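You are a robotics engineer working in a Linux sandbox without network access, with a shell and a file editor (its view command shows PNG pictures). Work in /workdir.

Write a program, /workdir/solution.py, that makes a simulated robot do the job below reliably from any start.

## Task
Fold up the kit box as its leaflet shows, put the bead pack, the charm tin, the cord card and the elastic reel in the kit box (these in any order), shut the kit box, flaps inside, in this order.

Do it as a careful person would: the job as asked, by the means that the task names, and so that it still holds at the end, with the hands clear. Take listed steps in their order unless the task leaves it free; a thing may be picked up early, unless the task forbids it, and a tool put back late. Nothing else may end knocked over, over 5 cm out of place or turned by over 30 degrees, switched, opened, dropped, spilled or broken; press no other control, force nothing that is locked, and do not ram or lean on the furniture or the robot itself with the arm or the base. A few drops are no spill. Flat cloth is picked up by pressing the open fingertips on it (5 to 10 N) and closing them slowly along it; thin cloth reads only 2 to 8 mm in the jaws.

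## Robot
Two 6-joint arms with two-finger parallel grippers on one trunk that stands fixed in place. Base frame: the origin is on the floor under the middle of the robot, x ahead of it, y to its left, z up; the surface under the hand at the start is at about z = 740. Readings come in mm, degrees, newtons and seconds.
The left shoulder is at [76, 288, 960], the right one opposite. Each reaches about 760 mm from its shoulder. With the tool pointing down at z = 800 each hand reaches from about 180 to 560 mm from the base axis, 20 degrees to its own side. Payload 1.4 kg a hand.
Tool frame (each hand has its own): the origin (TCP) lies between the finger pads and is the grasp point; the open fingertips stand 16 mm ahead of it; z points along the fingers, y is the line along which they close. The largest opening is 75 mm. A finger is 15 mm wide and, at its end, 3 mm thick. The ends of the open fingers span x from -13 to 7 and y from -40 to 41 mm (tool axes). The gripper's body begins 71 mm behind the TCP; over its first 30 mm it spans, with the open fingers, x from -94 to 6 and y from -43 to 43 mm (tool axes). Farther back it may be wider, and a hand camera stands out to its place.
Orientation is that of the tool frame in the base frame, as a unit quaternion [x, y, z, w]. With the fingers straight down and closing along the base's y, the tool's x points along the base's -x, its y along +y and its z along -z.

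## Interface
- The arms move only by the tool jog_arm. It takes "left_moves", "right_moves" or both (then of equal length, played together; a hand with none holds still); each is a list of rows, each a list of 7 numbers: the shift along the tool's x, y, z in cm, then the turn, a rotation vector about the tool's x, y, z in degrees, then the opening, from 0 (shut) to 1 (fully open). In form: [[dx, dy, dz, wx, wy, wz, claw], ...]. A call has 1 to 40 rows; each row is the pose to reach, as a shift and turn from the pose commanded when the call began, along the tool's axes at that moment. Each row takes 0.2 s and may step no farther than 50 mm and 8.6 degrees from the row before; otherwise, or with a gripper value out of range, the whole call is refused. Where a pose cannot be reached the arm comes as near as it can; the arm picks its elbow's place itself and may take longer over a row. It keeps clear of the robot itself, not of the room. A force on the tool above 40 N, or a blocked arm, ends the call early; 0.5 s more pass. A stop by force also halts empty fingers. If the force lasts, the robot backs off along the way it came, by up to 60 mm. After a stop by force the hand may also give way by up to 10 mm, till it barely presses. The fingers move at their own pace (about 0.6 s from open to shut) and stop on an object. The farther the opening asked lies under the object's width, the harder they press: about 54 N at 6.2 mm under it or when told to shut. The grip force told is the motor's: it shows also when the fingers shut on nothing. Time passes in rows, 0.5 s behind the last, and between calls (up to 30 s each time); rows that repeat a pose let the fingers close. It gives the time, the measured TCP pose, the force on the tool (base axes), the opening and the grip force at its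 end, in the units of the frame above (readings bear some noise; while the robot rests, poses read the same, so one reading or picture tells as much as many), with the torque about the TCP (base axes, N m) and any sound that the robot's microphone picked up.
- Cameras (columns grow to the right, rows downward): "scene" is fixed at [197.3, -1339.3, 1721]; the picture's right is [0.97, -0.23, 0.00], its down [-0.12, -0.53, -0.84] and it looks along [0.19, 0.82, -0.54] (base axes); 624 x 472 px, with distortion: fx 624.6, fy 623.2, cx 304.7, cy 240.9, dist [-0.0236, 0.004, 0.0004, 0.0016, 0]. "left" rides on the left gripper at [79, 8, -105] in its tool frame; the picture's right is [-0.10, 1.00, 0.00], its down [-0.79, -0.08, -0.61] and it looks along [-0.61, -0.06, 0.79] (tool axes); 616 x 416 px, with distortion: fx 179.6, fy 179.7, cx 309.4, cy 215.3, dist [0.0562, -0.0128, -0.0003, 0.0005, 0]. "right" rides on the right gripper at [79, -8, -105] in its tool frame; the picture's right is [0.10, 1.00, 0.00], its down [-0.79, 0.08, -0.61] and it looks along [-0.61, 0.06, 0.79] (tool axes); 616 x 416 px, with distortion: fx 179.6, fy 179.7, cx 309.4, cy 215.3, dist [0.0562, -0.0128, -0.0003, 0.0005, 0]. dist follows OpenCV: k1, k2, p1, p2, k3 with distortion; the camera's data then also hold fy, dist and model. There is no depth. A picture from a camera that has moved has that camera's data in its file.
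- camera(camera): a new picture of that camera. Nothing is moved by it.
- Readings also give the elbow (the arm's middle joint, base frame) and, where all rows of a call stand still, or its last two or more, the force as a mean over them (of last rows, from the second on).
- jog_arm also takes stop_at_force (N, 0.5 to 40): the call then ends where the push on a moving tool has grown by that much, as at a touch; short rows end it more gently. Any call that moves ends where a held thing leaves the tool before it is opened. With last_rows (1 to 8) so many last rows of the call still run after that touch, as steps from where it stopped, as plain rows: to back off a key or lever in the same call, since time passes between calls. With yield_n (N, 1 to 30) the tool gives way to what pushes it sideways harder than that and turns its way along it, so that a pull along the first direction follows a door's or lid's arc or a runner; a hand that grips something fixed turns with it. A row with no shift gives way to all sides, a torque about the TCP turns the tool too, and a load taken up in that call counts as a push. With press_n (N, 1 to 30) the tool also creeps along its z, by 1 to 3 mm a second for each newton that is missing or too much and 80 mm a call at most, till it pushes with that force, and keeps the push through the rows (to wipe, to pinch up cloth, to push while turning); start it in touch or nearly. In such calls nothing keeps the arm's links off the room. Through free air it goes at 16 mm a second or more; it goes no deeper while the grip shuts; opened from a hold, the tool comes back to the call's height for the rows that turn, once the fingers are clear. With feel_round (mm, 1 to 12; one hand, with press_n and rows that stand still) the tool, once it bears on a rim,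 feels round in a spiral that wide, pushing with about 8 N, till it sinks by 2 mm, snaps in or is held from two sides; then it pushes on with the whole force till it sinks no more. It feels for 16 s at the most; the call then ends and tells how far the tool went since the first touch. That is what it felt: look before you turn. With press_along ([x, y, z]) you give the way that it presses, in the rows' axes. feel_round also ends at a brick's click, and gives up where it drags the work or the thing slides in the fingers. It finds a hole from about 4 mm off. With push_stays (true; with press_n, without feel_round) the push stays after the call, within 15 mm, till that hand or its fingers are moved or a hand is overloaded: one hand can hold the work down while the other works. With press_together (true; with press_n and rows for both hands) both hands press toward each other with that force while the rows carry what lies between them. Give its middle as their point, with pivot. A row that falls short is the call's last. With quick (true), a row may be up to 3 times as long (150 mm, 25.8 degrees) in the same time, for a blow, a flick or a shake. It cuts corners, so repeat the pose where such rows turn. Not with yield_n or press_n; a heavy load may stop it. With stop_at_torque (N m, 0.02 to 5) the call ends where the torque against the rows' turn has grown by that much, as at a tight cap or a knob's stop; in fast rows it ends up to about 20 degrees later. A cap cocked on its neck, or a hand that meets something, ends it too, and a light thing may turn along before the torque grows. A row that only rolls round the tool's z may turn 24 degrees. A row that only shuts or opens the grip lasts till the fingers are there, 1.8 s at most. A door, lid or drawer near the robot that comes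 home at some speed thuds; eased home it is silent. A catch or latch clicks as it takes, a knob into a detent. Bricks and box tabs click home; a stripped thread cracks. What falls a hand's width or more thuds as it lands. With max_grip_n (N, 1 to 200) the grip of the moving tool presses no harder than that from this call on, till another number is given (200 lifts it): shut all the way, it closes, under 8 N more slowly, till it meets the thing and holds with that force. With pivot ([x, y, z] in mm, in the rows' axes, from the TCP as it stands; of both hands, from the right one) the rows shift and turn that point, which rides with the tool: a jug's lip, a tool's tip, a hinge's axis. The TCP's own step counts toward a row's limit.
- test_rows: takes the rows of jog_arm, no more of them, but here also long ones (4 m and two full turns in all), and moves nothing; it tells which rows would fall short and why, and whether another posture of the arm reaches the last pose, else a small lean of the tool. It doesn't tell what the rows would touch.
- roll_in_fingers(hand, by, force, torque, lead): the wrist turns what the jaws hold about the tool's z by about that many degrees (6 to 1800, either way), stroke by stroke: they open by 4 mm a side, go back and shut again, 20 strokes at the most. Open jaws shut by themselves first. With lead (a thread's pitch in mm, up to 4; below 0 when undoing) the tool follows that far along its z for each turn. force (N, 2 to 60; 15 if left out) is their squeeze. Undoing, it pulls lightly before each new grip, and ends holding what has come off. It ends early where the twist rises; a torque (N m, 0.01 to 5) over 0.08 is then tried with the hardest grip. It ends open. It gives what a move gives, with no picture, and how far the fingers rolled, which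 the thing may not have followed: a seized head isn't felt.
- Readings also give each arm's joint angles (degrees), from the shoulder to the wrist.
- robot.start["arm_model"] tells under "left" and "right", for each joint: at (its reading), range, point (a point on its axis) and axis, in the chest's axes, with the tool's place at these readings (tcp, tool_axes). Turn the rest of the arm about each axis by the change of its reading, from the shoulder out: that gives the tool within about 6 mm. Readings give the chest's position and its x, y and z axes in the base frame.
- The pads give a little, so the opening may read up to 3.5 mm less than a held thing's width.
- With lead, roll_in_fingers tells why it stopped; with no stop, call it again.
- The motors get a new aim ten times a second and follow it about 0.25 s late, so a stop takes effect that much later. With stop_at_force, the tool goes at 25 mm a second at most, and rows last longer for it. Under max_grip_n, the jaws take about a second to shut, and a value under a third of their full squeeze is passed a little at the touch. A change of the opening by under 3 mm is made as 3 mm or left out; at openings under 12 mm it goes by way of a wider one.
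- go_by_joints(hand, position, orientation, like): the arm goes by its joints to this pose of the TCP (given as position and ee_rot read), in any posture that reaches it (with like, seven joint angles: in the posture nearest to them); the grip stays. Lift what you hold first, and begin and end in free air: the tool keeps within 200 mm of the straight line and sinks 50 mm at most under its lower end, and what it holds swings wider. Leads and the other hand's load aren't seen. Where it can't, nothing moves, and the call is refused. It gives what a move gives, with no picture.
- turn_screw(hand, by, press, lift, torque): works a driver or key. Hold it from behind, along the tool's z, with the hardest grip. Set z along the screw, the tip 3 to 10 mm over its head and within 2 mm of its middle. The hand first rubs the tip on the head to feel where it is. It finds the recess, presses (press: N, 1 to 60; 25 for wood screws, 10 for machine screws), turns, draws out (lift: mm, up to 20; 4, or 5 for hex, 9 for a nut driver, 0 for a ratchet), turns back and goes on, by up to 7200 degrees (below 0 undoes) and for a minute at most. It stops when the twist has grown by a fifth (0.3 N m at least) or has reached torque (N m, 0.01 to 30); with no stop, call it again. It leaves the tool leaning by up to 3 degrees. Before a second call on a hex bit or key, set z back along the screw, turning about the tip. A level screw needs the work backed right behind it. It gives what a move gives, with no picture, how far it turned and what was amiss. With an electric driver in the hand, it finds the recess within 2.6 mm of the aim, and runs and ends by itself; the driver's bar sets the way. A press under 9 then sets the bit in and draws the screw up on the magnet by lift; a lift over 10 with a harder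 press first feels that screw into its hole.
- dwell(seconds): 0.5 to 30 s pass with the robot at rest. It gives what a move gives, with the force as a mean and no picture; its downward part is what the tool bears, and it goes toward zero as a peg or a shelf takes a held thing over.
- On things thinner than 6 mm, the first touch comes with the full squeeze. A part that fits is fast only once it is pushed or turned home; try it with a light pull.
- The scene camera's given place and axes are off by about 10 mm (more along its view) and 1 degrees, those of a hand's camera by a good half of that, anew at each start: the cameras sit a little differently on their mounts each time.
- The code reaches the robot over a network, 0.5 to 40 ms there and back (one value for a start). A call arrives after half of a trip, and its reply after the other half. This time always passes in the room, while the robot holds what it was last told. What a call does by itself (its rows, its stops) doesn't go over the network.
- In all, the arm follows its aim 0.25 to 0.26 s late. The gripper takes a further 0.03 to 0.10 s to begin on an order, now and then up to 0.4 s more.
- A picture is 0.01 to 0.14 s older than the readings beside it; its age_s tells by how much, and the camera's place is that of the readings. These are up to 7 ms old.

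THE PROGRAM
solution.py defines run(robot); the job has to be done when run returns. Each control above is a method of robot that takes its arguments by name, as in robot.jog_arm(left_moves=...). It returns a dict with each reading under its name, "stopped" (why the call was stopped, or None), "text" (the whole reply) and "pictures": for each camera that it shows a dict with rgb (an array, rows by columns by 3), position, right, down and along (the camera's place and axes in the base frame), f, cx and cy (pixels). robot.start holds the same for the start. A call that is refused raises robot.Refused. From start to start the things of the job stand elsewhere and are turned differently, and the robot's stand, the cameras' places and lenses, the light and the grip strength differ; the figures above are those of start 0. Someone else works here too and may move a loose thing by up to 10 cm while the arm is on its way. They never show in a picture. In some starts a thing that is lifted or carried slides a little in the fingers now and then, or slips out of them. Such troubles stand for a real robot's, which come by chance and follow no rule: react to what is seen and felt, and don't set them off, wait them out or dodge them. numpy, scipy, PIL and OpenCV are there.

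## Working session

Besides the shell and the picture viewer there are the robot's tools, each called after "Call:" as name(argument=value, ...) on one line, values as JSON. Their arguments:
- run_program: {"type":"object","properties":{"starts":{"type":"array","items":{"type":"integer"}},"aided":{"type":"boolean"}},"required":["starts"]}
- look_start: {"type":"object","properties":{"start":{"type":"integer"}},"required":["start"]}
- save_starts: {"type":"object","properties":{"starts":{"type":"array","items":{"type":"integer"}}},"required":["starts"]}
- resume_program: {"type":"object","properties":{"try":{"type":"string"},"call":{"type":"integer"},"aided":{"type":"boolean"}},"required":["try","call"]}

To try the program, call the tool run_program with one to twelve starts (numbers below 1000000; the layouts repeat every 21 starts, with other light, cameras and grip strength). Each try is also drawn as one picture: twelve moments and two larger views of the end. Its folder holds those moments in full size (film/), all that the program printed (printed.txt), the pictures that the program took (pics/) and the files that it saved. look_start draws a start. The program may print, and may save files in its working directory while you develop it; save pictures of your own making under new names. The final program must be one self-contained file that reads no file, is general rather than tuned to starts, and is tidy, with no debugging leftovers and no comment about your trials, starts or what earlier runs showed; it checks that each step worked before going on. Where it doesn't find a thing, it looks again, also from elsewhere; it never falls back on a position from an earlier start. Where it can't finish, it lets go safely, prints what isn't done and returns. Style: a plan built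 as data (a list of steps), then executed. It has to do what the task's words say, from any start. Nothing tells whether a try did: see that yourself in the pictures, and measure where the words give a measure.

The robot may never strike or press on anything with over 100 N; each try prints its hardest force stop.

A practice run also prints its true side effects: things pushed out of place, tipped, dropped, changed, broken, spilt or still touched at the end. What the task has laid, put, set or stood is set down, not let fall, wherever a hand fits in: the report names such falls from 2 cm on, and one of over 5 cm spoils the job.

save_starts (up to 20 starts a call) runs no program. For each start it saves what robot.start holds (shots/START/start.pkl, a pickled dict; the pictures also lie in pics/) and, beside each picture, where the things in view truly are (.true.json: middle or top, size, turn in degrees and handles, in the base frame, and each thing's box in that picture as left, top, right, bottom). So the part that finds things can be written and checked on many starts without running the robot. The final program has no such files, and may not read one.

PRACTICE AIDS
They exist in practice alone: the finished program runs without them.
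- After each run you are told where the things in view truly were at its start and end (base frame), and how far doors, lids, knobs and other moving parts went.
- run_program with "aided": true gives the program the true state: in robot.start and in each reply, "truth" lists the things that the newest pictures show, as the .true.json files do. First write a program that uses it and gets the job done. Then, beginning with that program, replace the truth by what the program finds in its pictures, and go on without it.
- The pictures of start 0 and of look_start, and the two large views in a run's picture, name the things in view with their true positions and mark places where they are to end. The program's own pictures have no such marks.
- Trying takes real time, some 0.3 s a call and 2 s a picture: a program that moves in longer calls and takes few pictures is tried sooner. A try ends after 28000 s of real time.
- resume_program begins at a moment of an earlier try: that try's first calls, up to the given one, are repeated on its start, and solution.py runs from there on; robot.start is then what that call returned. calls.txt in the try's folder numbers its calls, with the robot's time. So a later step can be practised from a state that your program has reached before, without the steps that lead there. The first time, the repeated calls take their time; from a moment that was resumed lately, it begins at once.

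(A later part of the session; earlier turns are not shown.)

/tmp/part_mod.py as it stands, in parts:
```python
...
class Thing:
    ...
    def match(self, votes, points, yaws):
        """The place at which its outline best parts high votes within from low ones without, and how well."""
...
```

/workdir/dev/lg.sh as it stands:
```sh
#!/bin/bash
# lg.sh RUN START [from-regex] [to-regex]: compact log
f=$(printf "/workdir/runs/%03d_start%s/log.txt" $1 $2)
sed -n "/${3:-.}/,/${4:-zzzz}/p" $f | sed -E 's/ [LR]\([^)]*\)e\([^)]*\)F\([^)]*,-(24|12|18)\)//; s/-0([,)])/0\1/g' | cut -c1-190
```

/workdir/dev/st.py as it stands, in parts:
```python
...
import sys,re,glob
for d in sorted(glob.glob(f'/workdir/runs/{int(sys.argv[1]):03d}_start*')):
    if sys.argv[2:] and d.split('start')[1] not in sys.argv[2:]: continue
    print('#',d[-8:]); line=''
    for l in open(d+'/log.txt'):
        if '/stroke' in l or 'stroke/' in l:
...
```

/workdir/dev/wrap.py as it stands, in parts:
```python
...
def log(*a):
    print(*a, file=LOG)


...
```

```bash
cd /workdir && cat > dev/ov.py <<'EOF'
"ov.py RUN [starts]: one line per start: failures, notes from the robot, final angles"
import sys,re,glob,ast
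for d in sorted(glob.glob(f'/workdir/runs/{int(sys.argv[1]):03d}_start*'),key=lambda d:int(d.split('start')[1])):
    if sys.argv[2:] and d.split('start')[1] not in sys.argv[2:]: continue
    out=[];step='s';n=0;slides=0
    for l in open(d+'/log.txt'):
        if m:=re.match(r'== (\d+) ',l): step=m[1]
        elif m:=re.match(r'(\d+) ',l): n=m[1]
        if 'slide' in l[:9]: slides+=1
        if 'FAILED' in l: out.append(f'[{step}@{n} {l.strip()[7:60]}]')
        elif 'BAD' in l: out.append(f'bad{step}@{n}')
        elif '!!' in l and 'heard: click' not in l and 'stopped' not in l.split('!!')[1][:12]: out.append(f'({step}@{n} {l.split("!!")[1].strip()[:60]})')
        elif 'Error' in l: out.append(l.strip()[:100])
        elif l.startswith('== end'):
            a=ast.literal_eval(l[l.index('{'):]);out.append(l[3:l.index('{')]+' '.join(f'{k}{v:.0f}' for k,v in a.items() if abs(v-90)>3.5))
    print('#'+d.split('start')[1],f'slides{slides}',' '.join(out))
EOF
python3 dev/ov.py 68
```

```text
#0 slides0 end @478 686s real 195s wt86 lw96 rw98 lid96 flap84
```

Call:
run_program(starts=[1,3,4,5,6,7,9,14], aided=true)

```text
start 1: the program ran to its end; ended at 234 s after 177 calls; force stops 0; side effects: none; picture: runs/069_start1/film.png
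truly, at the start (base frame, mm): kit box middle [422.0, 62.0, 741.0], turned -123.0 degrees; bead pack middle [338.0, -139.0, 754.0], turned -127.0 degrees; kit box inside top [423.0, 61.0, 743.0], turned -123.0 degrees; charm tin middle [393.0, -182.0, 754.0], turned -127.0 degrees; cord card middle [453.0, -227.0, 754.0], turned -127.0 degrees; elastic reel middle [512.0, -273.0, 754.0], turned -127.0 degrees; kit box wall top middle [329.0, 122.0, 741.0], turned to -0.0 degrees (shut 90.0, open 0.0); kit box front wall middle [350.0, 108.0, 741.0], turned to -0.0 degrees (shut 90.0, open 0.0); kit box inner wall middle [308.0, 135.0, 741.0], turned to 0.0 degrees (shut 90.0, open 0.0); kit box right front ear middle [284.0, 10.0, 741.0], turned to -0.0 degrees (shut 90.0, open 0.0); beige goods board middle [425.0, -206.0, 743.0], turned -127.0 degrees; kit box right side middle [358.0, -37.0, 741.0], turned to 0.0 degrees (shut 90.0, open 0.0); kit box left front ear middle [412.0, 209.0, 741.0], turned to -0.0 degrees (shut 90.0, open 0.0); kit box left side middle [486.0, 161.0, 741.0], turned to 0.0 degrees (shut 90.0, open 0.0); kit box back wall middle [494.0, 16.0, 741.0], turned to -0.0 degrees (shut 90.0, open 0.0); kit box right back ear middle [430.0, -83.0, 741.0], turned to 0.0 degrees (shut 90.0, open 0.0)
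truly, at the end (base frame, mm): kit box middle [411.0, 47.0, 742.0], turned -121.0 degrees; bead pack middle [338.0, -139.0, 754.0], turned -127.0 degrees; kit box inside top [413.0, 46.0, 743.0], turned -121.0 degrees; charm tin middle [393.0, -182.0, 754.0], turned -127.0 degrees; cord card middle [453.0, -227.0, 754.0], turned -127.0 degrees; elastic reel middle [512.0, -273.0, 754.0], turned -127.0 degrees; kit box left back ear middle [536.0, 89.0, 763.0], turned to -1.3 degrees (shut 90.0, open 0.0); kit box left side middle [463.0, 132.0, 763.0], turned to 82.9 degrees (shut 90.0, open 0.0); kit box right side middle [360.0, -38.0, 763.0], turned to 83.1 degrees (shut 90.0, open 0.0); kit box back wall middle [485.0, 3.0, 742.0], turned to -0.0 degrees (shut 90.0, open 0.0); kit box right front ear middle [285.0, 7.0, 763.0], turned to -1.0 degrees (shut 90.0, open 0.0); kit box right back ear middle [433.0, -82.0, 763.0], turned to -1.0 degrees (shut 90.0, open 0.0); kit box front wall middle [338.0, 91.0, 742.0], turned to 0.3 degrees (shut 90.0, open 0.0); kit box left lid wing middle [612.0, 52.0, 742.0], turned to 0.0 degrees (shut 90.0, open 0.0); kit box wall top middle [317.0, 104.0, 742.0], turned to -0.0 degrees (shut 90.0, open 0.0); kit box left front ear middle [388.0, 178.0, 763.0], turned to -1.4 degrees (shut 90.0, open 0.0)
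truly, parts that move: kit box wall top turns from 90 (shut) to 0 (open) degrees: -0 at the start, -0 to -0 on the way, -0 at the end; kit box front wall turns from 90 (shut) to 0 (open) degrees: -0 at the start, -0 to 0.3 on the way, 0.3 at the end; kit box inner wall turns from 90 (shut) to 0 (open) degrees: 0 at the start, 0 to 0 on the way, 0 at the end; kit box right front ear turns from 90 (shut) to 0 (open) degrees: -0 at the start, -14.5 to -0 on the way, -1 at the end; kit box right side turns from 90 (shut) to 0 (open) degrees: 0 at the start, 0 to 141.3 on the way, 83.1 at the end; kit box left front ear turns from 90 (shut) to 0 (open) degrees: -0 at the start, -10.6 to -0 on the way, -1.4 at the end; kit box left side turns from 90 (shut) to 0 (open) degrees: 0 at the start, 0 to 139.4 on the way, 82.9 at the end; kit box back wall turns from 90 (shut) to 0 (open) degrees: -0 at the start, -0.9 to -0 on the way, -0 at the end
fold in the left back ear: it stands at 8 degrees
fold in the left back ear: it stands at 8 degrees
fold in the left back ear: it stands at 8 degrees
fold in the left back ear: it stands at 8 degrees
Giving up: 4 tries did not do it. Not done: fold in the left back ear; fold in the left front ear; fold in the

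start 3: the program ran to its end; ended at 348 s after 257 calls; force stops 0; side effects: none; picture: runs/069_start3/film.png
truly, at the start (base frame, mm): kit box middle [502.0, 113.0, 741.0], turned 12.0 degrees; bead pack middle [471.0, -227.0, 754.0], turned 45.0 degrees; kit box inside top [502.0, 115.0, 743.0], turned 12.0 degrees; charm tin middle [422.0, -178.0, 754.0], turned 46.0 degrees; cord card middle [368.0, -125.0, 754.0], turned 45.0 degrees; elastic reel middle [315.0, -73.0, 754.0], turned 46.0 degrees; kit box left side middle [386.0, 89.0, 741.0], turned to 0.0 degrees (shut 90.0, open 0.0); kit box left back ear middle [369.0, 172.0, 741.0], turned to 0.0 degrees (shut 90.0, open 0.0); kit box left front ear middle [405.0, 3.0, 741.0], turned to -0.0 degrees (shut 90.0, open 0.0); kit box left lid wing middle [361.0, 256.0, 741.0], turned to 0.0 degrees (shut 90.0, open 0.0); kit box back wall middle [484.0, 197.0, 741.0], turned to -0.0 degrees (shut 90.0, open 0.0); kit box front wall middle [520.0, 29.0, 741.0], turned to -0.0 degrees (shut 90.0, open 0.0); kit box lid middle [467.0, 276.0, 741.0], turned to -0.0 degrees (shut 90.0, open 0.0); kit box wall top middle [525.0, 5.0, 741.0], turned to -0.0 degrees (shut 90.0, open 0.0); beige goods board middle [393.0, -150.0, 743.0], turned 45.0 degrees; kit box inner wall middle [530.0, -19.0, 741.0], turned to 0.0 degrees (shut 90.0, open 0.0)
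truly, at the end (base frame, mm): kit box middle [431.0, 94.0, 742.0], turned -135.0 degrees; bead pack middle [469.0, -227.0, 754.0], turned 48.0 degrees; kit box inside top [432.0, 93.0, 743.0], turned -135.0 degrees; charm tin middle [417.0, -181.0, 754.0], turned 48.0 degrees; cord card middle [362.0, -131.0, 754.0], turned 48.0 degrees; elastic reel middle [306.0, -80.0, 754.0], turned 48.0 degrees; kit box right front ear middle [294.0, 81.0, 761.0], turned to -6.4 degrees (shut 90.0, open 0.0); kit box left side middle [502.0, 164.0, 763.0], turned to 81.8 degrees (shut 90.0, open 0.0); kit box left front ear middle [438.0, 190.0, 767.0], turned to 85.3 degrees (shut 90.0, open 0.0); kit box left back ear middle [528.0, 104.0, 766.0], turned to 88.1 degrees (shut 90.0, open 0.0); kit box right side middle [358.0, 21.0, 762.0], turned to 72.0 degrees (shut 90.0, open 0.0); kit box front wall middle [371.0, 155.0, 742.0], turned to 0.2 degrees (shut 90.0, open 0.0); kit box back wall middle [492.0, 33.0, 742.0], turned to -0.1 degrees (shut 90.0, open 0.0); kit box wall top middle [353.0, 172.0, 742.0], turned to -0.0 degrees (shut 90.0, open 0.0); kit box inner wall middle [336.0, 190.0, 742.0], turned to -0.0 degrees (shut 90.0, open 0.0); kit box right back ear middle [417.0, -5.0, 769.0], turned to 90.8 degrees (shut 90.0, open 0.0)
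truly, parts that move: kit box left side turns from 90 (shut) to 0 (open) degrees: 0 at the start, 0 to 136.9 on the way, 81.8 at the end; kit box left back ear turns from 90 (shut) to 0 (open) degrees: 0 at the start, -5.2 to 171 on the way, 88.1 at the end; kit box left front ear turns from 90 (shut) to 0 (open) degrees: -0 at the start, -5.3 to 164.4 on the way, 85.3 at the end; kit box left lid wing turns from 90 (shut) to 0 (open) degrees: 0 at the start, 0 to 0 on the way, 0 at the end; kit box back wall turns from 90 (shut) to 0 (open) degrees: -0 at the start, -0.4 to 0.2 on the way, -0.1 at the end; kit box front wall turns from 90 (shut) to 0 (open) degrees: -0 at the start, -0 to 0.2 on the way, 0.2 at the end; kit box lid turns from 90 (shut) to 0 (open) degrees: -0 at the start, -0 to 0.3 on the way, 0.1 at the end; kit box wall top turns from 90 (shut) to 0 (open) degrees: -0 at the start, -0 to -0 on the way, -0 at the end
fold in the right back ear: it stands at 24 degrees
fold in the right front ear: a pose was out of reach
fold in the right front ear: a pose was out of reach
fold in the right front ear: a pose was out of reach
fold in the right front ear: a pose was out of reach
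Giving up: 4 tries did not do it. Not done: fold in the right front ear; raise and lock the front wall; fold u

start 4: the program ran to its end; ended at 22 s after 17 calls; force stops 0; side effects: none; picture: runs/069_start4/film.png
truly, at the start (base frame, mm): kit box middle [489.0, 150.0, 741.0], turned 45.0 degrees; bead pack middle [383.0, -135.0, 754.0], turned -94.0 degrees; kit box inside top [488.0, 151.0, 743.0], turned 45.0 degrees; charm tin middle [453.0, -140.0, 754.0], turned -94.0 degrees; cord card middle [527.0, -145.0, 754.0], turned -94.0 degrees; elastic reel middle [602.0, -150.0, 754.0], turned -94.0 degrees; kit box left back ear middle [346.0, 126.0, 741.0], turned to 0.0 degrees (shut 90.0, open 0.0); kit box left lid wing middle [293.0, 192.0, 741.0], turned to 0.0 degrees (shut 90.0, open 0.0); kit box back wall middle [428.0, 210.0, 741.0], turned to -0.0 degrees (shut 90.0, open 0.0); kit box lid middle [371.0, 267.0, 741.0], turned to -0.0 degrees (shut 90.0, open 0.0); kit box left side middle [406.0, 66.0, 741.0], turned to 0.0 degrees (shut 90.0, open 0.0); kit box lid flap middle [317.0, 321.0, 741.0], turned to 0.0 degrees (shut 90.0, open 0.0); kit box right lid wing middle [445.0, 345.0, 741.0], turned to 0.0 degrees (shut 90.0, open 0.0); kit box left front ear middle [468.0, 4.0, 741.0], turned to -0.0 degrees (shut 90.0, open 0.0); kit box right back ear middle [512.0, 293.0, 741.0], turned to 0.0 degrees (shut 90.0, open 0.0); kit box front wall middle [550.0, 89.0, 741.0], turned to -0.0 degrees (shut 90.0, open 0.0)
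truly, at the end (base frame, mm): kit box middle [489.0, 150.0, 741.0], turned 45.0 degrees; bead pack middle [383.0, -135.0, 754.0], turned -94.0 degrees; kit box inside top [488.0, 151.0, 743.0], turned 45.0 degrees; charm tin middle [453.0, -140.0, 754.0], turned -94.0 degrees; cord card middle [527.0, -145.0, 754.0], turned -94.0 degrees; elastic reel middle [602.0, -150.0, 754.0], turned -94.0 degrees; kit box back wall middle [428.0, 210.0, 741.0], turned to -0.0 degrees (shut 90.0, open 0.0); kit box left back ear middle [346.0, 126.0, 741.0], turned to 0.0 degrees (shut 90.0, open 0.0); beige goods board middle [493.0, -143.0, 743.0], turned -94.0 degrees; kit box left side middle [406.0, 66.0, 741.0], turned to 0.0 degrees (shut 90.0, open 0.0); kit box lid middle [371.0, 267.0, 741.0], turned to -0.0 degrees (shut 90.0, open 0.0); kit box left lid wing middle [293.0, 192.0, 741.0], turned to 0.0 degrees (shut 90.0, open 0.0); kit box front wall middle [550.0, 89.0, 741.0], turned to -0.0 degrees (shut 90.0, open 0.0); kit box right back ear middle [512.0, 293.0, 741.0], turned to 0.0 degrees (shut 90.0, open 0.0); kit box right side middle [573.0, 233.0, 741.0], turned to 0.0 degrees (shut 90.0, open 0.0); kit box left front ear middle [468.0, 4.0, 741.0], turned to -0.0 degrees (shut 90.0, open 0.0)
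truly, parts that move: kit box left back ear turns from 90 (shut) to 0 (open) degrees: 0 at the start, 0 to 0 on the way, 0 at the end; kit box left lid wing turns from 90 (shut) to 0 (open) degrees: 0 at the start, 0 to 0 on the way, 0 at the end; kit box back wall turns from 90 (shut) to 0 (open) degrees: -0 at the start, -0 to -0 on the way, -0 at the end; kit box lid turns from 90 (shut) to 0 (open) degrees: -0 at the start, -0 to -0 on the way, -0 at the end; kit box left side turns from 90 (shut) to 0 (open) degrees: 0 at the start, 0 to 0 on the way, 0 at the end; kit box lid flap turns from 90 (shut) to 0 (open) degrees: 0 at the start, 0 to 0 on the way, 0 at the end; kit box right lid wing turns from 90 (shut) to 0 (open) degrees: 0 at the start, 0 to 0 on the way, 0 at the end; kit box left front ear turns from 90 (shut) to 0 (open) degrees: -0 at the start, -0 to -0 on the way, -0 at the end
Giving up: the blank is not to be seen. Not done: fold up the left side; fold up the right side; fold in the l

start 5: the program ran to its end; ended at 210 s after 165 calls; force stops 0; side effects: none; picture: runs/069_start5/film.png
truly, at the start (base frame, mm): kit box middle [463.0, 224.0, 741.0], turned -67.0 degrees; bead pack middle [336.0, -169.0, 754.0], turned -46.0 degrees; kit box inside top [464.0, 224.0, 743.0], turned -67.0 degrees; charm tin middle [386.0, -120.0, 754.0], turned -46.0 degrees; cord card middle [440.0, -69.0, 754.0], turned -46.0 degrees; elastic reel middle [495.0, -17.0, 754.0], turned -46.0 degrees; kit box inner wall middle [339.0, 170.0, 741.0], turned to 0.0 degrees (shut 90.0, open 0.0); kit box wall top middle [361.0, 180.0, 741.0], turned to -0.0 degrees (shut 90.0, open 0.0); kit box front wall middle [384.0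, 190.0, 741.0], turned to -0.0 degrees (shut 90.0, open 0.0); kit box right front ear middle [429.0, 81.0, 741.0], turned to -0.0 degrees (shut 90.0, open 0.0); beige goods board middle [415.0, -93.0, 743.0], turned -46.0 degrees; kit box left front ear middle [336.0, 297.0, 741.0], turned to -0.0 degrees (shut 90.0, open 0.0); kit box right side middle [510.0, 115.0, 741.0], turned to 0.0 degrees (shut 90.0, open 0.0); kit box left side middle [416.0, 332.0, 741.0], turned to 0.0 degrees (shut 90.0, open 0.0); kit box back wall middle [542.0, 258.0, 741.0], turned to -0.0 degrees (shut 90.0, open 0.0); kit box right back ear middle [588.0, 149.0, 741.0], turned to 0.0 degrees (shut 90.0, open 0.0)
truly, at the end (base frame, mm): kit box middle [429.0, 280.0, 742.0], turned -98.0 degrees; kit box inside top [431.0, 280.0, 743.0], turned -98.0 degrees; cord card middle [440.0, -69.0, 754.0], turned -46.0 degrees; elastic reel middle [495.0, -17.0, 754.0], turned -46.0 degrees; kit box left back ear middle [527.0, 367.0, 763.0], turned to -1.5 degrees (shut 90.0, open 0.0); kit box right side middle [415.0, 183.0, 763.0], turned to 85.9 degrees (shut 90.0, open 0.0); kit box left side middle [443.0, 378.0, 763.0], turned to 84.0 degrees (shut 90.0, open 0.0); kit box right front ear middle [328.0, 191.0, 763.0], turned to -8.8 degrees (shut 90.0, open 0.0); kit box right back ear middle [499.0, 168.0, 763.0], turned to -8.8 degrees (shut 90.0, open 0.0); kit box front wall middle [344.0, 292.0, 742.0], turned to 0.0 degrees (shut 90.0, open 0.0); kit box left lid wing middle [611.0, 364.0, 742.0], turned to 0.0 degrees (shut 90.0, open 0.0); kit box back wall middle [514.0, 268.0, 742.0], turned to -0.0 degrees (shut 90.0, open 0.0); kit box wall top middle [319.0, 295.0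, 742.0], turned to 0.0 degrees (shut 90.0, open 0.0); kit box inner wall middle [295.0, 299.0, 742.0], turned to -0.0 degrees (shut 90.0, open 0.0); kit box left front ear middle [356.0, 391.0, 763.0], turned to -1.8 degrees (shut 90.0, open 0.0); kit box lid middle [594.0, 257.0, 742.0], turned to 0.0 degrees (shut 90.0, open 0.0)
truly, parts that move: kit box inner wall turns from 90 (shut) to 0 (open) degrees: 0 at the start, 0 to 0 on the way, -0 at the end; kit box wall top turns from 90 (shut) to 0 (open) degrees: -0 at the start, -0 to -0 on the way, 0 at the end; kit box front wall turns from 90 (shut) to 0 (open) degrees: -0 at the start, -0 to 0.6 on the way, 0 at the end; kit box right front ear turns from 90 (shut) to 0 (open) degrees: -0 at the start, -23.9 to 0.6 on the way, -8.8 at the end; kit box left front ear turns from 90 (shut) to 0 (open) degrees: -0 at the start, -15.3 to 0.1 on the way, -1.8 at the end; kit box right side turns from 90 (shut) to 0 (open) degrees: 0 at the start, 0 to 144.6 on the way, 85.9 at the end; kit box left side turns from 90 (shut) to 0 (open) degrees: 0 at the start, 0 to 141.6 on the way, 84 at the end; kit box back wall turns from 90 (shut) to 0 (open) degrees: -0 at the start, -0.2 to 0.1 on the way, -0 at the end
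fold in the left back ear: stopped in row 3 (right hand): the arm was blocked (hand on something outside); the
fold in the left back ear: stopped in row 3 (right hand): the arm was blocked (hand on something outside); the
fold in the left back ear: stopped in row 3 (right hand): the arm was blocked (hand on something outside); the
fold in the left back ear: stopped in row 3 (right hand): the arm was blocked (hand on something outside); the
Giving up: 4 tries did not do it. Not done: fold in the left back ear; fold in the left front ear; fold in the

start 6: the program ran to its end; ended at 509 s after 361 calls; force stops 0; side effects: none; picture: runs/069_start6/film.png
truly, at the start (base frame, mm): kit box middle [435.0, 186.0, 741.0], turned -88.0 degrees; bead pack middle [442.0, -32.0, 754.0], turned -121.0 degrees; kit box inside top [436.0, 186.0, 743.0], turned -88.0 degrees; charm tin middle [502.0, -68.0, 754.0], turned -121.0 degrees; cord card middle [566.0, -107.0, 754.0], turned -121.0 degrees; elastic reel middle [630.0, -147.0, 754.0], turned -121.0 degrees; kit box inner wall middle [300.0, 182.0, 741.0], turned to 0.0 degrees (shut 90.0, open 0.0); kit box wall top middle [324.0, 183.0, 741.0], turned to -0.0 degrees (shut 90.0, open 0.0); kit box front wall middle [349.0, 184.0, 741.0], turned to -0.0 degrees (shut 90.0, open 0.0); kit box right front ear middle [350.0, 66.0, 741.0], turned to -0.0 degrees (shut 90.0, open 0.0); kit box left front ear middle [344.0, 302.0, 741.0], turned to -0.0 degrees (shut 90.0, open 0.0); kit box right side middle [438.0, 68.0, 741.0], turned to 0.0 degrees (shut 90.0, open 0.0); kit box left side middle [431.0, 304.0, 741.0], turned to 0.0 degrees (shut 90.0, open 0.0); beige goods board middle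 [536.0, -89.0, 743.0], turned -121.0 degrees; kit box back wall middle [520.0, 189.0, 741.0], turned to -0.0 degrees (shut 90.0, open 0.0); kit box right back ear middle [523.0, 71.0, 741.0], turned to 0.0 degrees (shut 90.0, open 0.0)
truly, at the end (base frame, mm): kit box middle [359.0, 162.0, 742.0], turned -27.0 degrees; bead pack middle [442.0, -32.0, 754.0], turned -121.0 degrees; kit box inside top [360.0, 164.0, 743.0], turned -27.0 degrees; charm tin middle [502.0, -68.0, 754.0], turned -121.0 degrees; cord card middle [566.0, -107.0, 754.0], turned -121.0 degrees; elastic reel middle [630.0, -147.0, 754.0], turned -121.0 degrees; kit box right back ear middle [455.0, 186.0, 765.0], turned to 80.1 degrees (shut 90.0, open 0.0); kit box inner wall middle [312.0, 70.0, 778.0], turned to 37.0 degrees (shut 90.0, open 0.0); kit box right side middle [447.0, 118.0, 763.0], turned to 84.2 degrees (shut 90.0, open 0.0); kit box right front ear middle [392.0, 65.0, 765.0], turned to 65.3 degrees (shut 90.0, open 0.0); kit box wall top middle [310.0, 67.0, 754.0], turned to 54.0 degrees (shut 90.0, open 0.0); kit box front wall middle [320.0, 87.0, 746.0], turned to 12.9 degrees (shut 90.0, open 0.0); kit box back wall middle [398.0, 239.0, 742.0], turned to -0.0 degrees (shut 90.0, open 0.0); kit box left front ear middle [266.0, 139.0, 766.0], turned to 85.7 degrees (shut 90.0, open 0.0); kit box right lid wing middle [532.0, 264.0, 742.0], turned to 0.8 degrees (shut 90.0, open 0.0); kit box lid middle [435.0, 311.0, 742.0], turned to 0.0 degrees (shut 90.0, open 0.0)
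truly, parts that move: kit box inner wall turns from 90 (shut) to 0 (open) degrees: 0 at the start, 0 to 71.6 on the way, 37 at the end; kit box wall top turns from 90 (shut) to 0 (open) degrees: -0 at the start, -0 to 95.7 on the way, 54 at the end; kit box front wall turns from 90 (shut) to 0 (open) degrees: -0 at the start, -0.2 to 90.8 on the way, 12.9 at the end; kit box right front ear turns from 90 (shut) to 0 (open) degrees: -0 at the start, -14.9 to 167 on the way, 65.3 at the end; kit box left front ear turns from 90 (shut) to 0 (open) degrees: -0 at the start, -13.5 to 165.1 on the way, 85.7 at the end; kit box right side turns from 90 (shut) to 0 (open) degrees: 0 at the start, 0 to 141.4 on the way, 84.2 at the end; kit box left side turns from 90 (shut) to 0 (open) degrees: 0 at the start, 0 to 140.8 on the way, 83.9 at the end; kit box back wall turns from 90 (shut) to 0 (open) degrees: -0 at the start, -0.2 to 1.8 on the way, -0 at the end
raise and lock the front wall: the tabs did not click
raise and lock the front wall: the tabs did not click
raise and lock the front wall: the tabs did not click
the left arm is out of step: it found no way there; nothing moved
raise and lock the front wall: a pose was out of reach
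Giving up: 4 tries did not do it. Not done: raise and lock the front wall; fold up the flap; fold up the left

start 7: the program ran to its end; ended at 233 s after 179 calls; force stops 0; side effects: none; picture: runs/069_start7/film.png
truly, at the start (base frame, mm): kit box middle [494.0, 216.0, 741.0], turned -81.0 degrees; bead pack middle [606.0, -111.0, 754.0], turned 59.0 degrees; kit box inside top [495.0, 216.0, 743.0], turned -81.0 degrees; charm tin middle [546.0, -74.0, 754.0], turned 59.0 degrees; cord card middle [482.0, -35.0, 754.0], turned 59.0 degrees; elastic reel middle [418.0, 4.0, 754.0], turned 59.0 degrees; kit box inner wall middle [360.0, 195.0, 741.0], turned to -0.0 degrees (shut 90.0, open 0.0); kit box wall top middle [384.0, 199.0, 741.0], turned to -0.0 degrees (shut 90.0, open 0.0); kit box front wall middle [409.0, 203.0, 741.0], turned to -0.0 degrees (shut 90.0, open 0.0); kit box right front ear middle [426.0, 86.0, 741.0], turned to -0.0 degrees (shut 90.0, open 0.0); kit box left front ear middle [388.0, 319.0, 741.0], turned to -0.0 degrees (shut 90.0, open 0.0); kit box right side middle [512.0, 100.0, 741.0], turned to 0.0 degrees (shut 90.0, open 0.0); beige goods board middle [512.0, -53.0, 743.0], turned 59.0 degrees; kit box left side middle [475.0, 333.0, 741.0], turned to 0.0 degrees (shut 90.0, open 0.0); kit box back wall middle [578.0, 230.0, 741.0], turned to -0.0 degrees (shut 90.0, open 0.0); kit box right back ear middle [596.0, 113.0, 741.0], turned to 0.0 degrees (shut 90.0, open 0.0)
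truly, at the end (base frame, mm): kit box middle [479.0, 247.0, 742.0], turned -59.0 degrees; bead pack middle [606.0, -111.0, 754.0], turned 59.0 degrees; kit box inside top [480.0, 248.0, 743.0], turned -59.0 degrees; charm tin middle [546.0, -74.0, 754.0], turned 59.0 degrees; cord card middle [482.0, -35.0, 754.0], turned 59.0 degrees; kit box left back ear middle [501.0, 376.0, 763.0], turned to -1.3 degrees (shut 90.0, open 0.0); kit box right side middle [530.0, 162.0, 763.0], turned to 82.9 degrees (shut 90.0, open 0.0); kit box right front ear middle [455.0, 116.0, 763.0], turned to -0.9 degrees (shut 90.0, open 0.0); kit box left side middle [428.0, 332.0, 763.0], turned to 82.8 degrees (shut 90.0, open 0.0); kit box front wall middle [406.0, 203.0, 742.0], turned to 0.0 degrees (shut 90.0, open 0.0); kit box left lid wing middle [568.0, 427.0, 742.0], turned to 0.1 degrees (shut 90.0, open 0.0); kit box right back ear middle [603.0, 206.0, 763.0], turned to -0.9 degrees (shut 90.0, open 0.0); kit box wall top middle [384.0, 190.0, 742.0], turned to 0.0 degrees (shut 90.0, open 0.0); kit box back wall middle [553.0, 291.0, 741.0], turned to -0.0 degrees (shut 90.0, open 0.0); kit box inner wall middle [363.0, 177.0, 742.0], turned to 0.0 degrees (shut 90.0, open 0.0); kit box left front ear middle [352.0, 287.0, 763.0], turned to -1.3 degrees (shut 90.0, open 0.0)
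truly, parts that move: kit box inner wall turns from 90 (shut) to 0 (open) degrees: -0 at the start, -0 to -0 on the way, 0 at the end; kit box wall top turns from 90 (shut) to 0 (open) degrees: -0 at the start, -0 to -0 on the way, 0 at the end; kit box front wall turns from 90 (shut) to 0 (open) degrees: -0 at the start, -0 to 0.1 on the way, 0 at the end; kit box right front ear turns from 90 (shut) to 0 (open) degrees: -0 at the start, -10.9 to 0.2 on the way, -0.9 at the end; kit box left front ear turns from 90 (shut) to 0 (open) degrees: -0 at the start, -10.1 to -0 on the way, -1.3 at the end; kit box right side turns from 90 (shut) to 0 (open) degrees: 0 at the start, 0 to 139.5 on the way, 82.9 at the end; kit box left side turns from 90 (shut) to 0 (open) degrees: 0 at the start, 0 to 139.2 on the way, 82.8 at the end; kit box back wall turns from 90 (shut) to 0 (open) degrees: -0 at the start, -0.2 to 0.1 on the way, -0 at the end
fold in the left back ear: stopped in row 3 (right hand): the arm was blocked (hand on something outside); the
fold in the left back ear: stopped in row 3 (right hand): the arm was blocked (hand on something outside); the
fold in the left back ear: stopped in row 3 (right hand): the arm was blocked (hand on something outside); the
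fold in the left back ear: stopped in row 3 (right hand): the arm was blocked (hand on something outside); the
Giving up: 4 tries did not do it. Not done: fold in the left back ear; fold in the left front ear; fold in the

start 9: the program ran to its end; ended at 806 s after 556 calls; force stops 0; side effects: none; picture: runs/069_start9/film.png
truly, at the start (base frame, mm): kit box middle [480.0, -1.0, 741.0], turned -26.0 degrees; bead pack middle [469.0, -234.0, 754.0], turned -99.0 degrees; kit box inside top [481.0, 1.0, 743.0], turned -26.0 degrees; charm tin middle [538.0, -244.0, 754.0], turned -99.0 degrees; cord card middle [613.0, -256.0, 754.0], turned -99.0 degrees; elastic reel middle [687.0, -267.0, 754.0], turned -99.0 degrees; kit box left side middle [374.0, 51.0, 741.0], turned to 0.0 degrees (shut 90.0, open 0.0); kit box left back ear middle [411.0, 127.0, 741.0], turned to 0.0 degrees (shut 90.0, open 0.0); kit box left front ear middle [336.0, -29.0, 741.0], turned to -0.0 degrees (shut 90.0, open 0.0); kit box left lid wing middle [456.0, 198.0, 741.0], turned to 0.0 degrees (shut 90.0, open 0.0); kit box back wall middle [517.0, 77.0, 741.0], turned to -0.0 degrees (shut 90.0, open 0.0); kit box front wall middle [443.0, -78.0, 741.0], turned to -0.0 degrees (shut 90.0, open 0.0); kit box wall top middle [432.0, -100.0, 741.0], turned to -0.0 degrees (shut 90.0, open 0.0); kit box inner wall middle [422.0, -122.0, 741.0], turned to 0.0 degrees (shut 90.0, open 0.0); kit box lid middle [552.0, 149.0, 741.0], turned to -0.0 degrees (shut 90.0, open 0.0); beige goods board middle [578.0, -251.0, 743.0], turned -99.0 degrees
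truly, at the end (base frame, mm): kit box middle [438.0, 33.0, 741.0], turned -2.0 degrees; kit box inside top [438.0, 35.0, 743.0], turned -2.0 degrees; kit box lid middle [438.0, 40.0, 782.0], turned to 95.5 degrees (shut 90.0, open 0.0); kit box wall top middle [435.0, -28.0, 785.0], turned to 85.5 degrees (shut 90.0, open 0.0); kit box front wall middle [435.0, -31.0, 763.0], turned to 89.3 degrees (shut 90.0, open 0.0); kit box inner wall middle [435.0, -24.0, 764.0], turned to 93.6 degrees (shut 90.0, open 0.0); kit box lid flap middle [436.0, -20.0, 762.0], turned to 84.1 degrees (shut 90.0, open 0.0); kit box back wall middle [440.0, 98.0, 763.0], turned to 87.3 degrees (shut 90.0, open 0.0); kit box left front ear middle [366.0, -25.0, 763.0], turned to 89.5 degrees (shut 90.0, open 0.0); kit box left back ear middle [368.0, 97.0, 763.0], turned to 89.4 degrees (shut 90.0, open 0.0); kit box left lid wing middle [346.0, 41.0, 766.0], turned to 92.6 degrees (shut 90.0, open 0.0); kit box left side middle [341.0, 37.0, 763.0], turned to 90.3 degrees (shut 90.0, open 0.0); kit box right side middle [534.0, 29.0, 763.0], turned to 89.7 degrees (shut 90.0, open 0.0); beige goods board middle [578.0, -251.0, 743.0], turned -99.0 degrees
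truly, parts that move: kit box left side turns from 90 (shut) to 0 (open) degrees: 0 at the start, 0 to 139.5 on the way, 90.3 at the end; kit box left back ear turns from 90 (shut) to 0 (open) degrees: 0 at the start, -10.7 to 171.8 on the way, 89.4 at the end; kit box left front ear turns from 90 (shut) to 0 (open) degrees: -0 at the start, -10.7 to 165.2 on the way, 89.5 at the end; kit box left lid wing turns from 90 (shut) to 0 (open) degrees: 0 at the start, 0 to 155.5 on the way, 92.6 at the end; kit box back wall turns from 90 (shut) to 0 (open) degrees: -0 at the start, -0.2 to 90.6 on the way, 87.3 at the end; kit box front wall turns from 90 (shut) to 0 (open) degrees: -0 at the start, -0 to 91.4 on the way, 89.3 at the end; kit box wall top turns from 90 (shut) to 0 (open) degrees: -0 at the start, -0 to 98.3 on the way, 85.5 at the end; kit box inner wall turns from 90 (shut) to 0 (open) degrees: 0 at the start, 0 to 109.4 on the way, 93.6 at the end
raise and lock the front wall: the tabs did not click
put the elastic reel in the box: it is not between the fingers

start 14: the program ran to its end; ended at 49 s after 33 calls; force stops 6, the hardest at 40 N; side effects: none; picture: runs/069_start14/film.png
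truly, at the start (base frame, mm): kit box middle [441.0, 53.0, 741.0], turned 6.0 degrees; bead pack middle [613.0, -202.0, 754.0], turned 93.0 degrees; kit box inside top [441.0, 54.0, 743.0], turned 6.0 degrees; charm tin middle [543.0, -206.0, 754.0], turned 93.0 degrees; cord card middle [468.0, -210.0, 754.0], turned 93.0 degrees; elastic reel middle [393.0, -215.0, 754.0], turned 93.0 degrees; kit box left side middle [323.0, 40.0, 741.0], turned to 0.0 degrees (shut 90.0, open 0.0); kit box left back ear middle [315.0, 125.0, 741.0], turned to 0.0 degrees (shut 90.0, open 0.0); kit box left front ear middle [333.0, -47.0, 741.0], turned to -0.0 degrees (shut 90.0, open 0.0); kit box left lid wing middle [316.0, 209.0, 741.0], turned to 0.0 degrees (shut 90.0, open 0.0); kit box back wall middle [432.0, 138.0, 741.0], turned to -0.0 degrees (shut 90.0, open 0.0); kit box front wall middle [450.0, -33.0, 741.0], turned to -0.0 degrees (shut 90.0, open 0.0); beige goods board middle [503.0, -208.0, 743.0], turned 93.0 degrees; kit box wall top middle [452.0, -58.0, 741.0], turned to -0.0 degrees (shut 90.0, open 0.0); kit box inner wall middle [455.0, -82.0, 741.0], turned to 0.0 degrees (shut 90.0, open 0.0); kit box lid middle [423.0, 218.0, 741.0], turned to -0.0 degrees (shut 90.0, open 0.0)
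truly, at the end (base frame, mm): kit box middle [441.0, 53.0, 741.0], turned 6.0 degrees; bead pack middle [613.0, -202.0, 754.0], turned 93.0 degrees; kit box inside top [441.0, 54.0, 743.0], turned 6.0 degrees; charm tin middle [543.0, -206.0, 754.0], turned 93.0 degrees; cord card middle [468.0, -210.0, 754.0], turned 93.0 degrees; elastic reel middle [393.0, -215.0, 754.0], turned 93.0 degrees; kit box wall top middle [452.0, -58.0, 741.0], turned to -0.0 degrees (shut 90.0, open 0.0); kit box inner wall middle [455.0, -82.0, 741.0], turned to 0.0 degrees (shut 90.0, open 0.0); kit box front wall middle [450.0, -33.0, 741.0], turned to -0.0 degrees (shut 90.0, open 0.0); kit box right front ear middle [567.0, -22.0, 741.0], turned to -0.0 degrees (shut 90.0, open 0.0); kit box right lid wing middle [530.0, 232.0, 741.0], turned to 0.0 degrees (shut 90.0, open 0.0); kit box right back ear middle [549.0, 150.0, 741.0], turned to 0.0 degrees (shut 90.0, open 0.0); kit box lid middle [423.0, 218.0, 741.0], turned to -0.0 degrees (shut 90.0, open 0.0); kit box right side middle [558.0, 65.0, 741.0], turned to 0.0 degrees (shut 90.0, open 0.0); kit box lid flap middle [415.0, 294.0, 741.0], turned to 0.0 degrees (shut 90.0, open 0.0); beige goods board middle [503.0, -208.0, 743.0], turned 93.0 degrees
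truly, parts that move: kit box left side turns from 90 (shut) to 0 (open) degrees: 0 at the start, 0 to 0 on the way, 0 at the end; kit box left back ear turns from 90 (shut) to 0 (open) degrees: 0 at the start, 0 to 0 on the way, 0 at the end; kit box left front ear turns from 90 (shut) to 0 (open) degrees: -0 at the start, -0 to -0 on the way, -0 at the end; kit box left lid wing turns from 90 (shut) to 0 (open) degrees: 0 at the start, 0 to 0 on the way, 0 at the end; kit box back wall turns from 90 (shut) to 0 (open) degrees: -0 at the start, -0 to -0 on the way, -0 at the end; kit box front wall turns from 90 (shut) to 0 (open) degrees: -0 at the start, -0 to -0 on the way, -0 at the end; kit box wall top turns from 90 (shut) to 0 (open) degrees: -0 at the start, -0 to -0 on the way, -0 at the end; kit box inner wall turns from 90 (shut) to 0 (open) degrees: 0 at the start, 0 to 0 on the way, 0 at the end
fold up the left side: stopped in row 20 (right hand): the force on the tool passed its limit at 40 N (the rea
fold up the left side: stopped in row 3 (right hand): the force on the tool passed its limit at 40 N (the read
fold up the left side: stopped in row 3 (right hand): the force on the tool passed its limit at 40 N (the read
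fold up the left side: stopped in row 2 (right hand): the force on the tool passed its limit at 40 N (the read
Giving up: 4 tries did not do it. Not done: fold up the left side; fold up the right side; fold in the left ba
The hands may not be clear: stopped in row 2 (right hand): the force on the tool passed its limit at 40 N (the
```

```bash
cd /workdir; python3 dev/ov.py 69 | cut -c1-520
```

```text
#1 slides0 [2@111 it stands at 8 degrees] [2@131 it stands at 8 degrees] [2@151 it stands at 8 degrees] [2@171 it stands at 8 degrees] [2@171 4 tries did not do it] end @177 234s real 735s wt-0 fw0 iw0 rfe-1 RS83 lfe-1 LS83 bw-0 rbe-1 rw0 lbe-1 lid0 lw0
#3 slides3 bad4@172 [4@172 it stands at 24 degrees] (5@211 left hand OOR: row 3 (row 3: the arm would meet the other ar) [5@213 a pose was out of reach] (5@221 the right forearm leant on something, up to 6 N) (5@224 left hand OOR: row 2 (row 2: the arm would meet the other ar) (5@225 the left forearm leant on something, up to 4 N) [5@226 a pose was out of reach] (5@235 the right forearm leant on something, up to 4 N) (5@238 left hand OOR: row 2 (row 2: the arm would meet the other ar) (5@239 the left forearm leant 
#4 slides0 bads@12 bads@12 bads@12 bads@12 [s@12 the blank is not to be seen] end @17 22s real 64s lbe0 lw0 bw-0 lid-0 LS0 flap0 rw0 lfe-0 rbe0 fw-0 RS0
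#5 slides1 [2@113 stopped in row 3 (right hand): the arm was blocked (h] [2@129 stopped in row 3 (right hand): the arm was blocked (h] [2@145 stopped in row 3 (right hand): the arm was blocked (h] [2@161 stopped in row 3 (right hand): the arm was blocked (h] [2@161 4 tries did not do it] end @165 210s real 637s iw-0 wt0 fw0 rfe-9 lfe-2 RS86 LS84 bw-0 rbe-9 lbe-2 lw0 lid0 rw0
#6 slides2 [6@221 the tabs did not click] [6@269 the tabs did not click] [6@312 the tabs did not click] (6@355 left hand OOR: row 2 (row 2: the arm would meet the other ar) [6@356 a pose was out of reach] [6@356 4 tries did not do it] end @360 509s real 1798s iw37 wt54 fw13 rfe65 lfe86 RS84 LS84 bw-0 rbe80 lid0 lw0 rw1
#7 slides2 [2@115 stopped in row 3 (right hand): the arm was blocked (h] bad2@120 bad2@120 bad2@120 bad2@120 bad2@120 [2@143 stopped in row 3 (right hand): the arm was blocked (h] [2@159 stopped in row 3 (right hand): the arm was blocked (h] [2@175 stopped in row 3 (right hand): the arm was blocked (h] [2@175 4 tries did not do it] end @179 233s real 683s iw0 wt0 fw0 rfe-1 lfe-1 RS83 LS83 bw-0 rbe-1 lbe-1 lw0 lid0 rw0
#9 slides4 [6@229 the tabs did not click] [14@482 it is not between the fingers] end @556 806s real 2567s wt86 iw94 lid96 flap84 rw98
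#14 slides1 [0@17 stopped in row 20 (right hand): the force on the tool] [0@21 stopped in row 3 (right hand): the force on the tool ] [0@25 stopped in row 3 (right hand): the force on the tool ] [0@29 stopped in row 2 (right hand): the force on the tool ] [0@29 4 tries did not do it] [0@33 stopped in row 2 (right hand): the force on the tool ] end @33 49s real 115s LS0 lbe0 lfe-0 lw0 bw-0 fw-0 wt-0 iw0 lid-0 flap0 rw0 rbe0 rfe-0 RS0
```

```bash
cd /workdir && dev/lg.sh 69 1 "== 2" "FAILED" | cut -c1-170 | tail -18; echo; dev/lg.sh 69 7 "== 2" "FAILED" | cut -c1-250 | tail -8; grep -m1 -h blocked runs/069_start7/log.txt | cut -c100-420
```

```text
== 2 fold in the left back ear @97 143s real 474s
   team@97 [('l', ['left', 10, 25, 18]), ('r', [[35, 0], 0, 32, 10, 1])] margin 10
98 approach/rise L(110,-28,96)e(-2,-3,-2)g75
99 approach/travel L(-127,87,99)e(-1,-1,0) R(38,1,97)e(3,1,-2)
   look@101 ok n2 fit93,142 place(417,56,-122) off(0,-2,0;-0.6)
102 p1656/hold R(37,-2,11)e(2,-2,-1)
103 p1656/hold R(37,-2,2)e(2,-2,0)F(0,0,-2) box(-3,1,-1;-0;t0)
104 p1656/hold box(-3,1,-1;-0;t0)
105 p1657 L(-126,88,11)e(1,0,0) box(-3,1,-1;-0;t0)
106 p1660 L(-96,90,6)e(-17,-1,-5)F(1,-1,0) LS=102 lbe=11 box(-3,1,0;-0;t0)
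107 p1660 L(-93,78,26)e(-34,16,0)F(0,-1,0) box(-3,1,0;-0;t0)
108 p1660 L(-96,36,31)e(-22,11,3)F(-1,-1,0) box(-4,1,-1;-0;t0)
109 p1660 L(-101,23,28)e(-12,6,0)F(-1,0,0) LS=98 lbe=-0 box(-4,1,-1;-0;t0)
110 p1661 L(-64,59,24)e(-3,-9,1) LS=93 box(-4,1,-1;-0;t0)
111 measure/rise L(-65,60,100)e(-1,0,-2) R(34,-1,103)e(-2,1,1) LS=83
   look@113 ok n2 fit46,88 place(416,56,-122) off(1,0,0;0.0)
   scanned LS=79(83) lbe=8(-1)
   FAILED it stands at 8 degrees

108 approach/travel L(-126,85,93)e(1,-2,-6) R(35,-4,98)e(0,-4,-1)
   look@110 ok n2 fit65,77 place(486,243,-96) off(3,-3,0;-0.5)
111 p1656/hold R(34,-4,10)e(-1,-4,-1)
112 p1656/hold R(32,-4,6)e(-3,-4,5)F(0,0,-2)
113 p1656/hold R(25,-1,17)e(-10,-1,15)F(0,0,-10) !! stopped in row 3 (right hand): the arm was blocked (hand on something outside); the commanded pose is now the measured one
114 halt/get_in_st R(27,-2,15)e(-8,-2,14)F(0,0,-10)
115 halt/get_in_st R(27,-2,15)e(-8,-2,14)F(0,0,-10)
   FAILED stopped in row 3 (right hand): the arm was blocked (hand on something outside); the commanded pose is now the measured one
ked (hand on something outside); the commanded pose is now the measured one
```

```bash
cd /workdir && dev/lg.sh 69 4 | cut -c1-120 | sed -n 1,12p; echo; dev/lg.sh 69 14 "== 0" | cut -c1-170 | head -9; grep -m1 -h "passed its" runs/069_start14/printed.txt runs/069_start14/calls.txt | cut -c1-400; grep -m1 -h "passed its" runs/069_start14/log.txt | sed 's/.*!!//'; ls runs/069_start4/pics | head -30 | tr '\n' ' '
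```

```text
3 view/travel L(379,228,899)e(-1,-2,-1)g75 R(363,-168,898)e(3,2,-2)g75
6 view/travel L(470,189,849)e(0,-1,-1)g75 R(438,-41,856)e(-2,-1,-4)g75
9 view/travel L(400,201,862)e(0,1,2)g75 R(428,-123,849)e(-2,-3,-1)g75
12 view/travel L(428,169,859)e(-2,-1,-1)g75 R(398,-130,878)e(-2,0,-2)g75
   look@14 BAD n10 fit25,54 place(450,100,0) 
   look@14 BAD n10 fit23,55 place(450,100,0) 
   look@14 BAD n10 fit1,55 place(450,100,0) 
   look@14 BAD n10 fit23,56 place(450,100,0) 
   FAILED the blank is not to be seen
15 <module>/let_go L(427,169,858)e(-1,-1,-1)g75 R(397,-130,876)e(0,0,-2)g75
16 let_go/get_in_st
17 let_go/get_in_st

== 0 fold up the left side @14 14s real 46s
   slide 423,48,6 -> 423,48,-39 of 408,48,-84 [(array([108, 178]), 135, 12, 24, 1), (array([118, -86]), 315, 12, 24, -1)]
15 approach/travel L(107,177,90)e(-1,-1,0) R(92,-95,59)e(-26,-9,-31) !! stopped in row 20 (right hand): the force on the tool passed its limit at 40 N (the readings are f
16 halt/get_in_st !! stopped (right hand): the force on the tool passed its limit at 40 N (the readings are from after the stop); the commanded pose is now the measured o
17 halt/get_in_st
   FAILED stopped in row 20 (right hand): the force on the tool passed its limit at 40 N (the readings are from after the stop); the commanded pose is now the measured on
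18 let_go L(106,177,90)e(0,0,0) R(66,-104,30)e(0,0,2)
19 let_go/rise L(105,176,91)e(-1,0,-9) R(51,-109,29)e(-15,-5,-71) !! stopped in row 3 (right hand): the force on the tool passed its limit at 40 N (the readings are from 
20 halt/get_in_st
fold up the left side: stopped in row 20 (right hand): the force on the tool passed its limit at 40 N (the rea
 stopped in row 20 (right hand): the force on the tool passed its limit at 40 N (the readings are from after the stop); the commanded pose is now the measured one
000_left.json 000_left.png 000_right.json 000_right.png 000_scene.json 000_scene.png 001_left.json 001_left.png 002_right.json 002_right.png 004_left.json 004_left.png 005_right.json 005_right.png 008_left.json 008_left.png 009_right.json 009_right.png 012_left.json 012_left.png 013_right.json 013_right.png 015_left.json 015_left.png 016_right.json 016_right.png 
```

```bash
cd /workdir && sed -n '/^class Picture/,/def project/p;/^class Tracker/,/def place/p;/def use_fingertips/,/def agreement/p;/def candidates/,$p' src/c_vision.py
```

```text
class Picture:
    """A hand camera's picture, colour-balanced on the green mat and sorted by colour."""

    def __init__(self, hand, lens, q, gap):
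        self.hand, self.lens, self.q, self.gap = hand, lens, q, gap
        rgb = cv2.GaussianBlur(np.asarray(self.lens["rgb"], "f4"), (0, 0), 0.6)
        red, blue = tint(rgb)
        greenish = (red < -0.15) & (blue < 0.02) & (blue > -0.25) & (rgb[..., 1] > 60)
        if greenish.mean() > 0.02:
            gain = np.exp(MAT_TINT - [np.median(red[greenish]), np.median(blue[greenish])])
            rgb *= np.array([gain[0], 1.0, gain[1]], "f4")
        self.rgb = rgb
        self.magenta = rgb[..., 0] + rgb[..., 2] - 2 * rgb[..., 1]
        red, blue = tint(cv2.GaussianBlur(rgb, (0, 0), 0.8))
        self.red, self.blue = red, blue
        dark = rgb.max(-1) < 0.33 * np.percentile(rgb[..., 1], 80)
        self.pink = (red > 0.11) & (red + blue > 0.15) & (blue > -0.05) & (blue < red + 0.06) & ~dark
        self.mat = (red < -0.13) & (red + blue < -0.19) & (blue > -0.22) & (blue > red) & ~dark
        grey = ~self.pink & ~self.mat & (abs(red) < 0.16) & (abs(blue - red) < 0.16) | dark
        core = opened(grey, 11)
        self.hidden = grown(core | opened(grey, 5) & grown(core, 25), 5)

    def project(self, camera, points):
class Tracker:
    """A Kalman filter over the arms' errors, the box's place and its creases' angles.

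    An arm truly stands at its readings plus fixed joint offsets plus offsets that
    drift with its posture, on a shifted shoulder; its camera sits off its mount.
    """
    OFFSET = {"left": slice(0, 6), "right": slice(21, 27)}
    DRIFT = {"left": slice(6, 12), "right": slice(27, 33)}
    BASE = {"left": slice(12, 15), "right": slice(33, 36)}
    MOUNT = {"left": slice(15, 21), "right": slice(36, 42)}
    PLACE, TILT, ANGLES = slice(42, 45), slice(45, 48), slice(48, 48 + len(CREASES))
    DRIFT_SPREAD = np.array([0.12, 0.15, 0.2, 0.3, 0.3, 0.3])

    def __init__(self, start):
        self.mounts = {h: inverse(read_tool(start, h)) @ read_camera(start["pictures"][h]) for h in HANDS}
        self.posture = {h: joints_for(h, read_tool(start, h)) for h in HANDS}
        arm = [1.5, 1.5, 2, 3, 2, 2, *self.DRIFT_SPREAD, 12, 12, 6, 7, 7, 7, 1.2, 1.2, 1.2]
        self.x = np.zeros(self.ANGLES.stop)
        self.P = np.diag(np.square(2 * arm + [300, 300, 90] + [0.05] * 3 + [0.3] * len(CREASES)))

    @property
    def place(self):
    def use_fingertips(self, picture):
        """Correct the camera's mount by where the open fingers' points show."""
        hand = picture.hand
        local = APEX + np.outer([-1, 1], Y) * (picture.gap / 2 + 1.7)
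        tool = self.tool(hand, picture.q)
        points = apply(tool, local)
        pixels, slopes = picture.slopes(self.camera(picture), points)
        found = [picture.fingertip(at, unit(tool[:3, 2] @ slope)) for at, slope in zip(pixels, slopes)]
        if any(pixel is None for pixel in found):
            return False
        J = self.sensitivity(picture, np.repeat(points, 2, 0), slopes.transpose(0, 2, 1).reshape(4, 3))
        misses = (np.array(found) - pixels).ravel()
        if misses @ np.linalg.solve(J @ self.P @ J.T + np.eye(4), misses) > 20:
            return False
        self.P = self.correct(self.x, J, misses, np.full(4, 1.0))
        return True

    def move_on(self, picture, load=0.0):
        """Let the drifting offsets fade with the change of posture, and loosen under a load."""
        hand = picture.hand
        keep = np.exp(-norm(picture.q - self.posture[hand]) / 60 - 0.02)
        self.posture[hand], part = picture.q, self.DRIFT[hand]
        self.x[part] *= keep
        self.P[part] *= keep
        self.P[:, part] *= keep
        self.P[part, part] += np.diag(self.DRIFT_SPREAD ** 2 * (1 - keep ** 2 + (load / 4) ** 2))

    def fit(self, picture, chosen, prior, radii):
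        """Fit the chosen panels' outline; gives the covariance, and how much of the outline was met."""
        P, met, expected = self.P, 0.0, 0.0
        for radius in radii:
            owners, points, pixels, normals, gradient, weights = self.outline(picture, self.panels(), chosen)
            misses = picture.card_edges(pixels, normals, radius)
            found = np.isfinite(misses)
            met, expected = weights[abs(misses) < 1.5].sum(), weights.sum()
            if found.sum() < 12:
                break
            J = self.sensitivity(picture, points[found], gradient[found], owners[found])
            begin, left = self.x, misses[found]
            for scale in np.array([0.6, 0.3, 0.15]) * radius:
                scale = max(scale, 0.7)
                trust = weights[found] / (1 + (left / scale) ** 2) ** 2 / (2.0 * scale) ** 2
                self.x = begin
                P = self.correct(prior, J, misses[found], trust)
                left = misses[found] - J @ (self.x - begin)
        return P, met, expected

    def agreement(self, picture, angles, chosen):
    def candidates(self, pictures, mm, degrees):
        """Places round the believed one at which the box could lie, the likeliest first."""
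        def scored(centre, span, step, arc, notch):
            across = np.arange(-span, span + 1, step)
            places = centre + grid(across, across, np.arange(-arc, arc + 1, notch))
            return places[np.argsort(-sum(self.overlap(picture, places) for picture in pictures))]

        places = scored(self.place, mm, 16, degrees, 8)
        for _ in range(4):
            if len(places):
                yield scored(places[0], 16, 4, 8, 2)[0]
                places = places[(abs(wrap(places[:, 2] - places[0, 2])) > 30) | (norm(places - places[0]) > 60)]

    def update(self, picture, unknown=(), begin=None):
        """Take in a picture, leaving out what hangs on creases of unknown angle; False if it does not fit."""
        chosen = ~MOVED_BY[:, [CREASES.index(name) for name in unknown]].any(1)
        prior = self.x.copy()
        if begin is not None:
            self.x[self.PLACE] = begin
        P, met, expected = self.fit(picture, chosen, prior, (20, 12, 7, 4, 3, 3))
        self.last_fit = met, expected
        if met < max(20, 0.55 * expected):
            self.x = prior
            return False
        self.P = P
        return True
```

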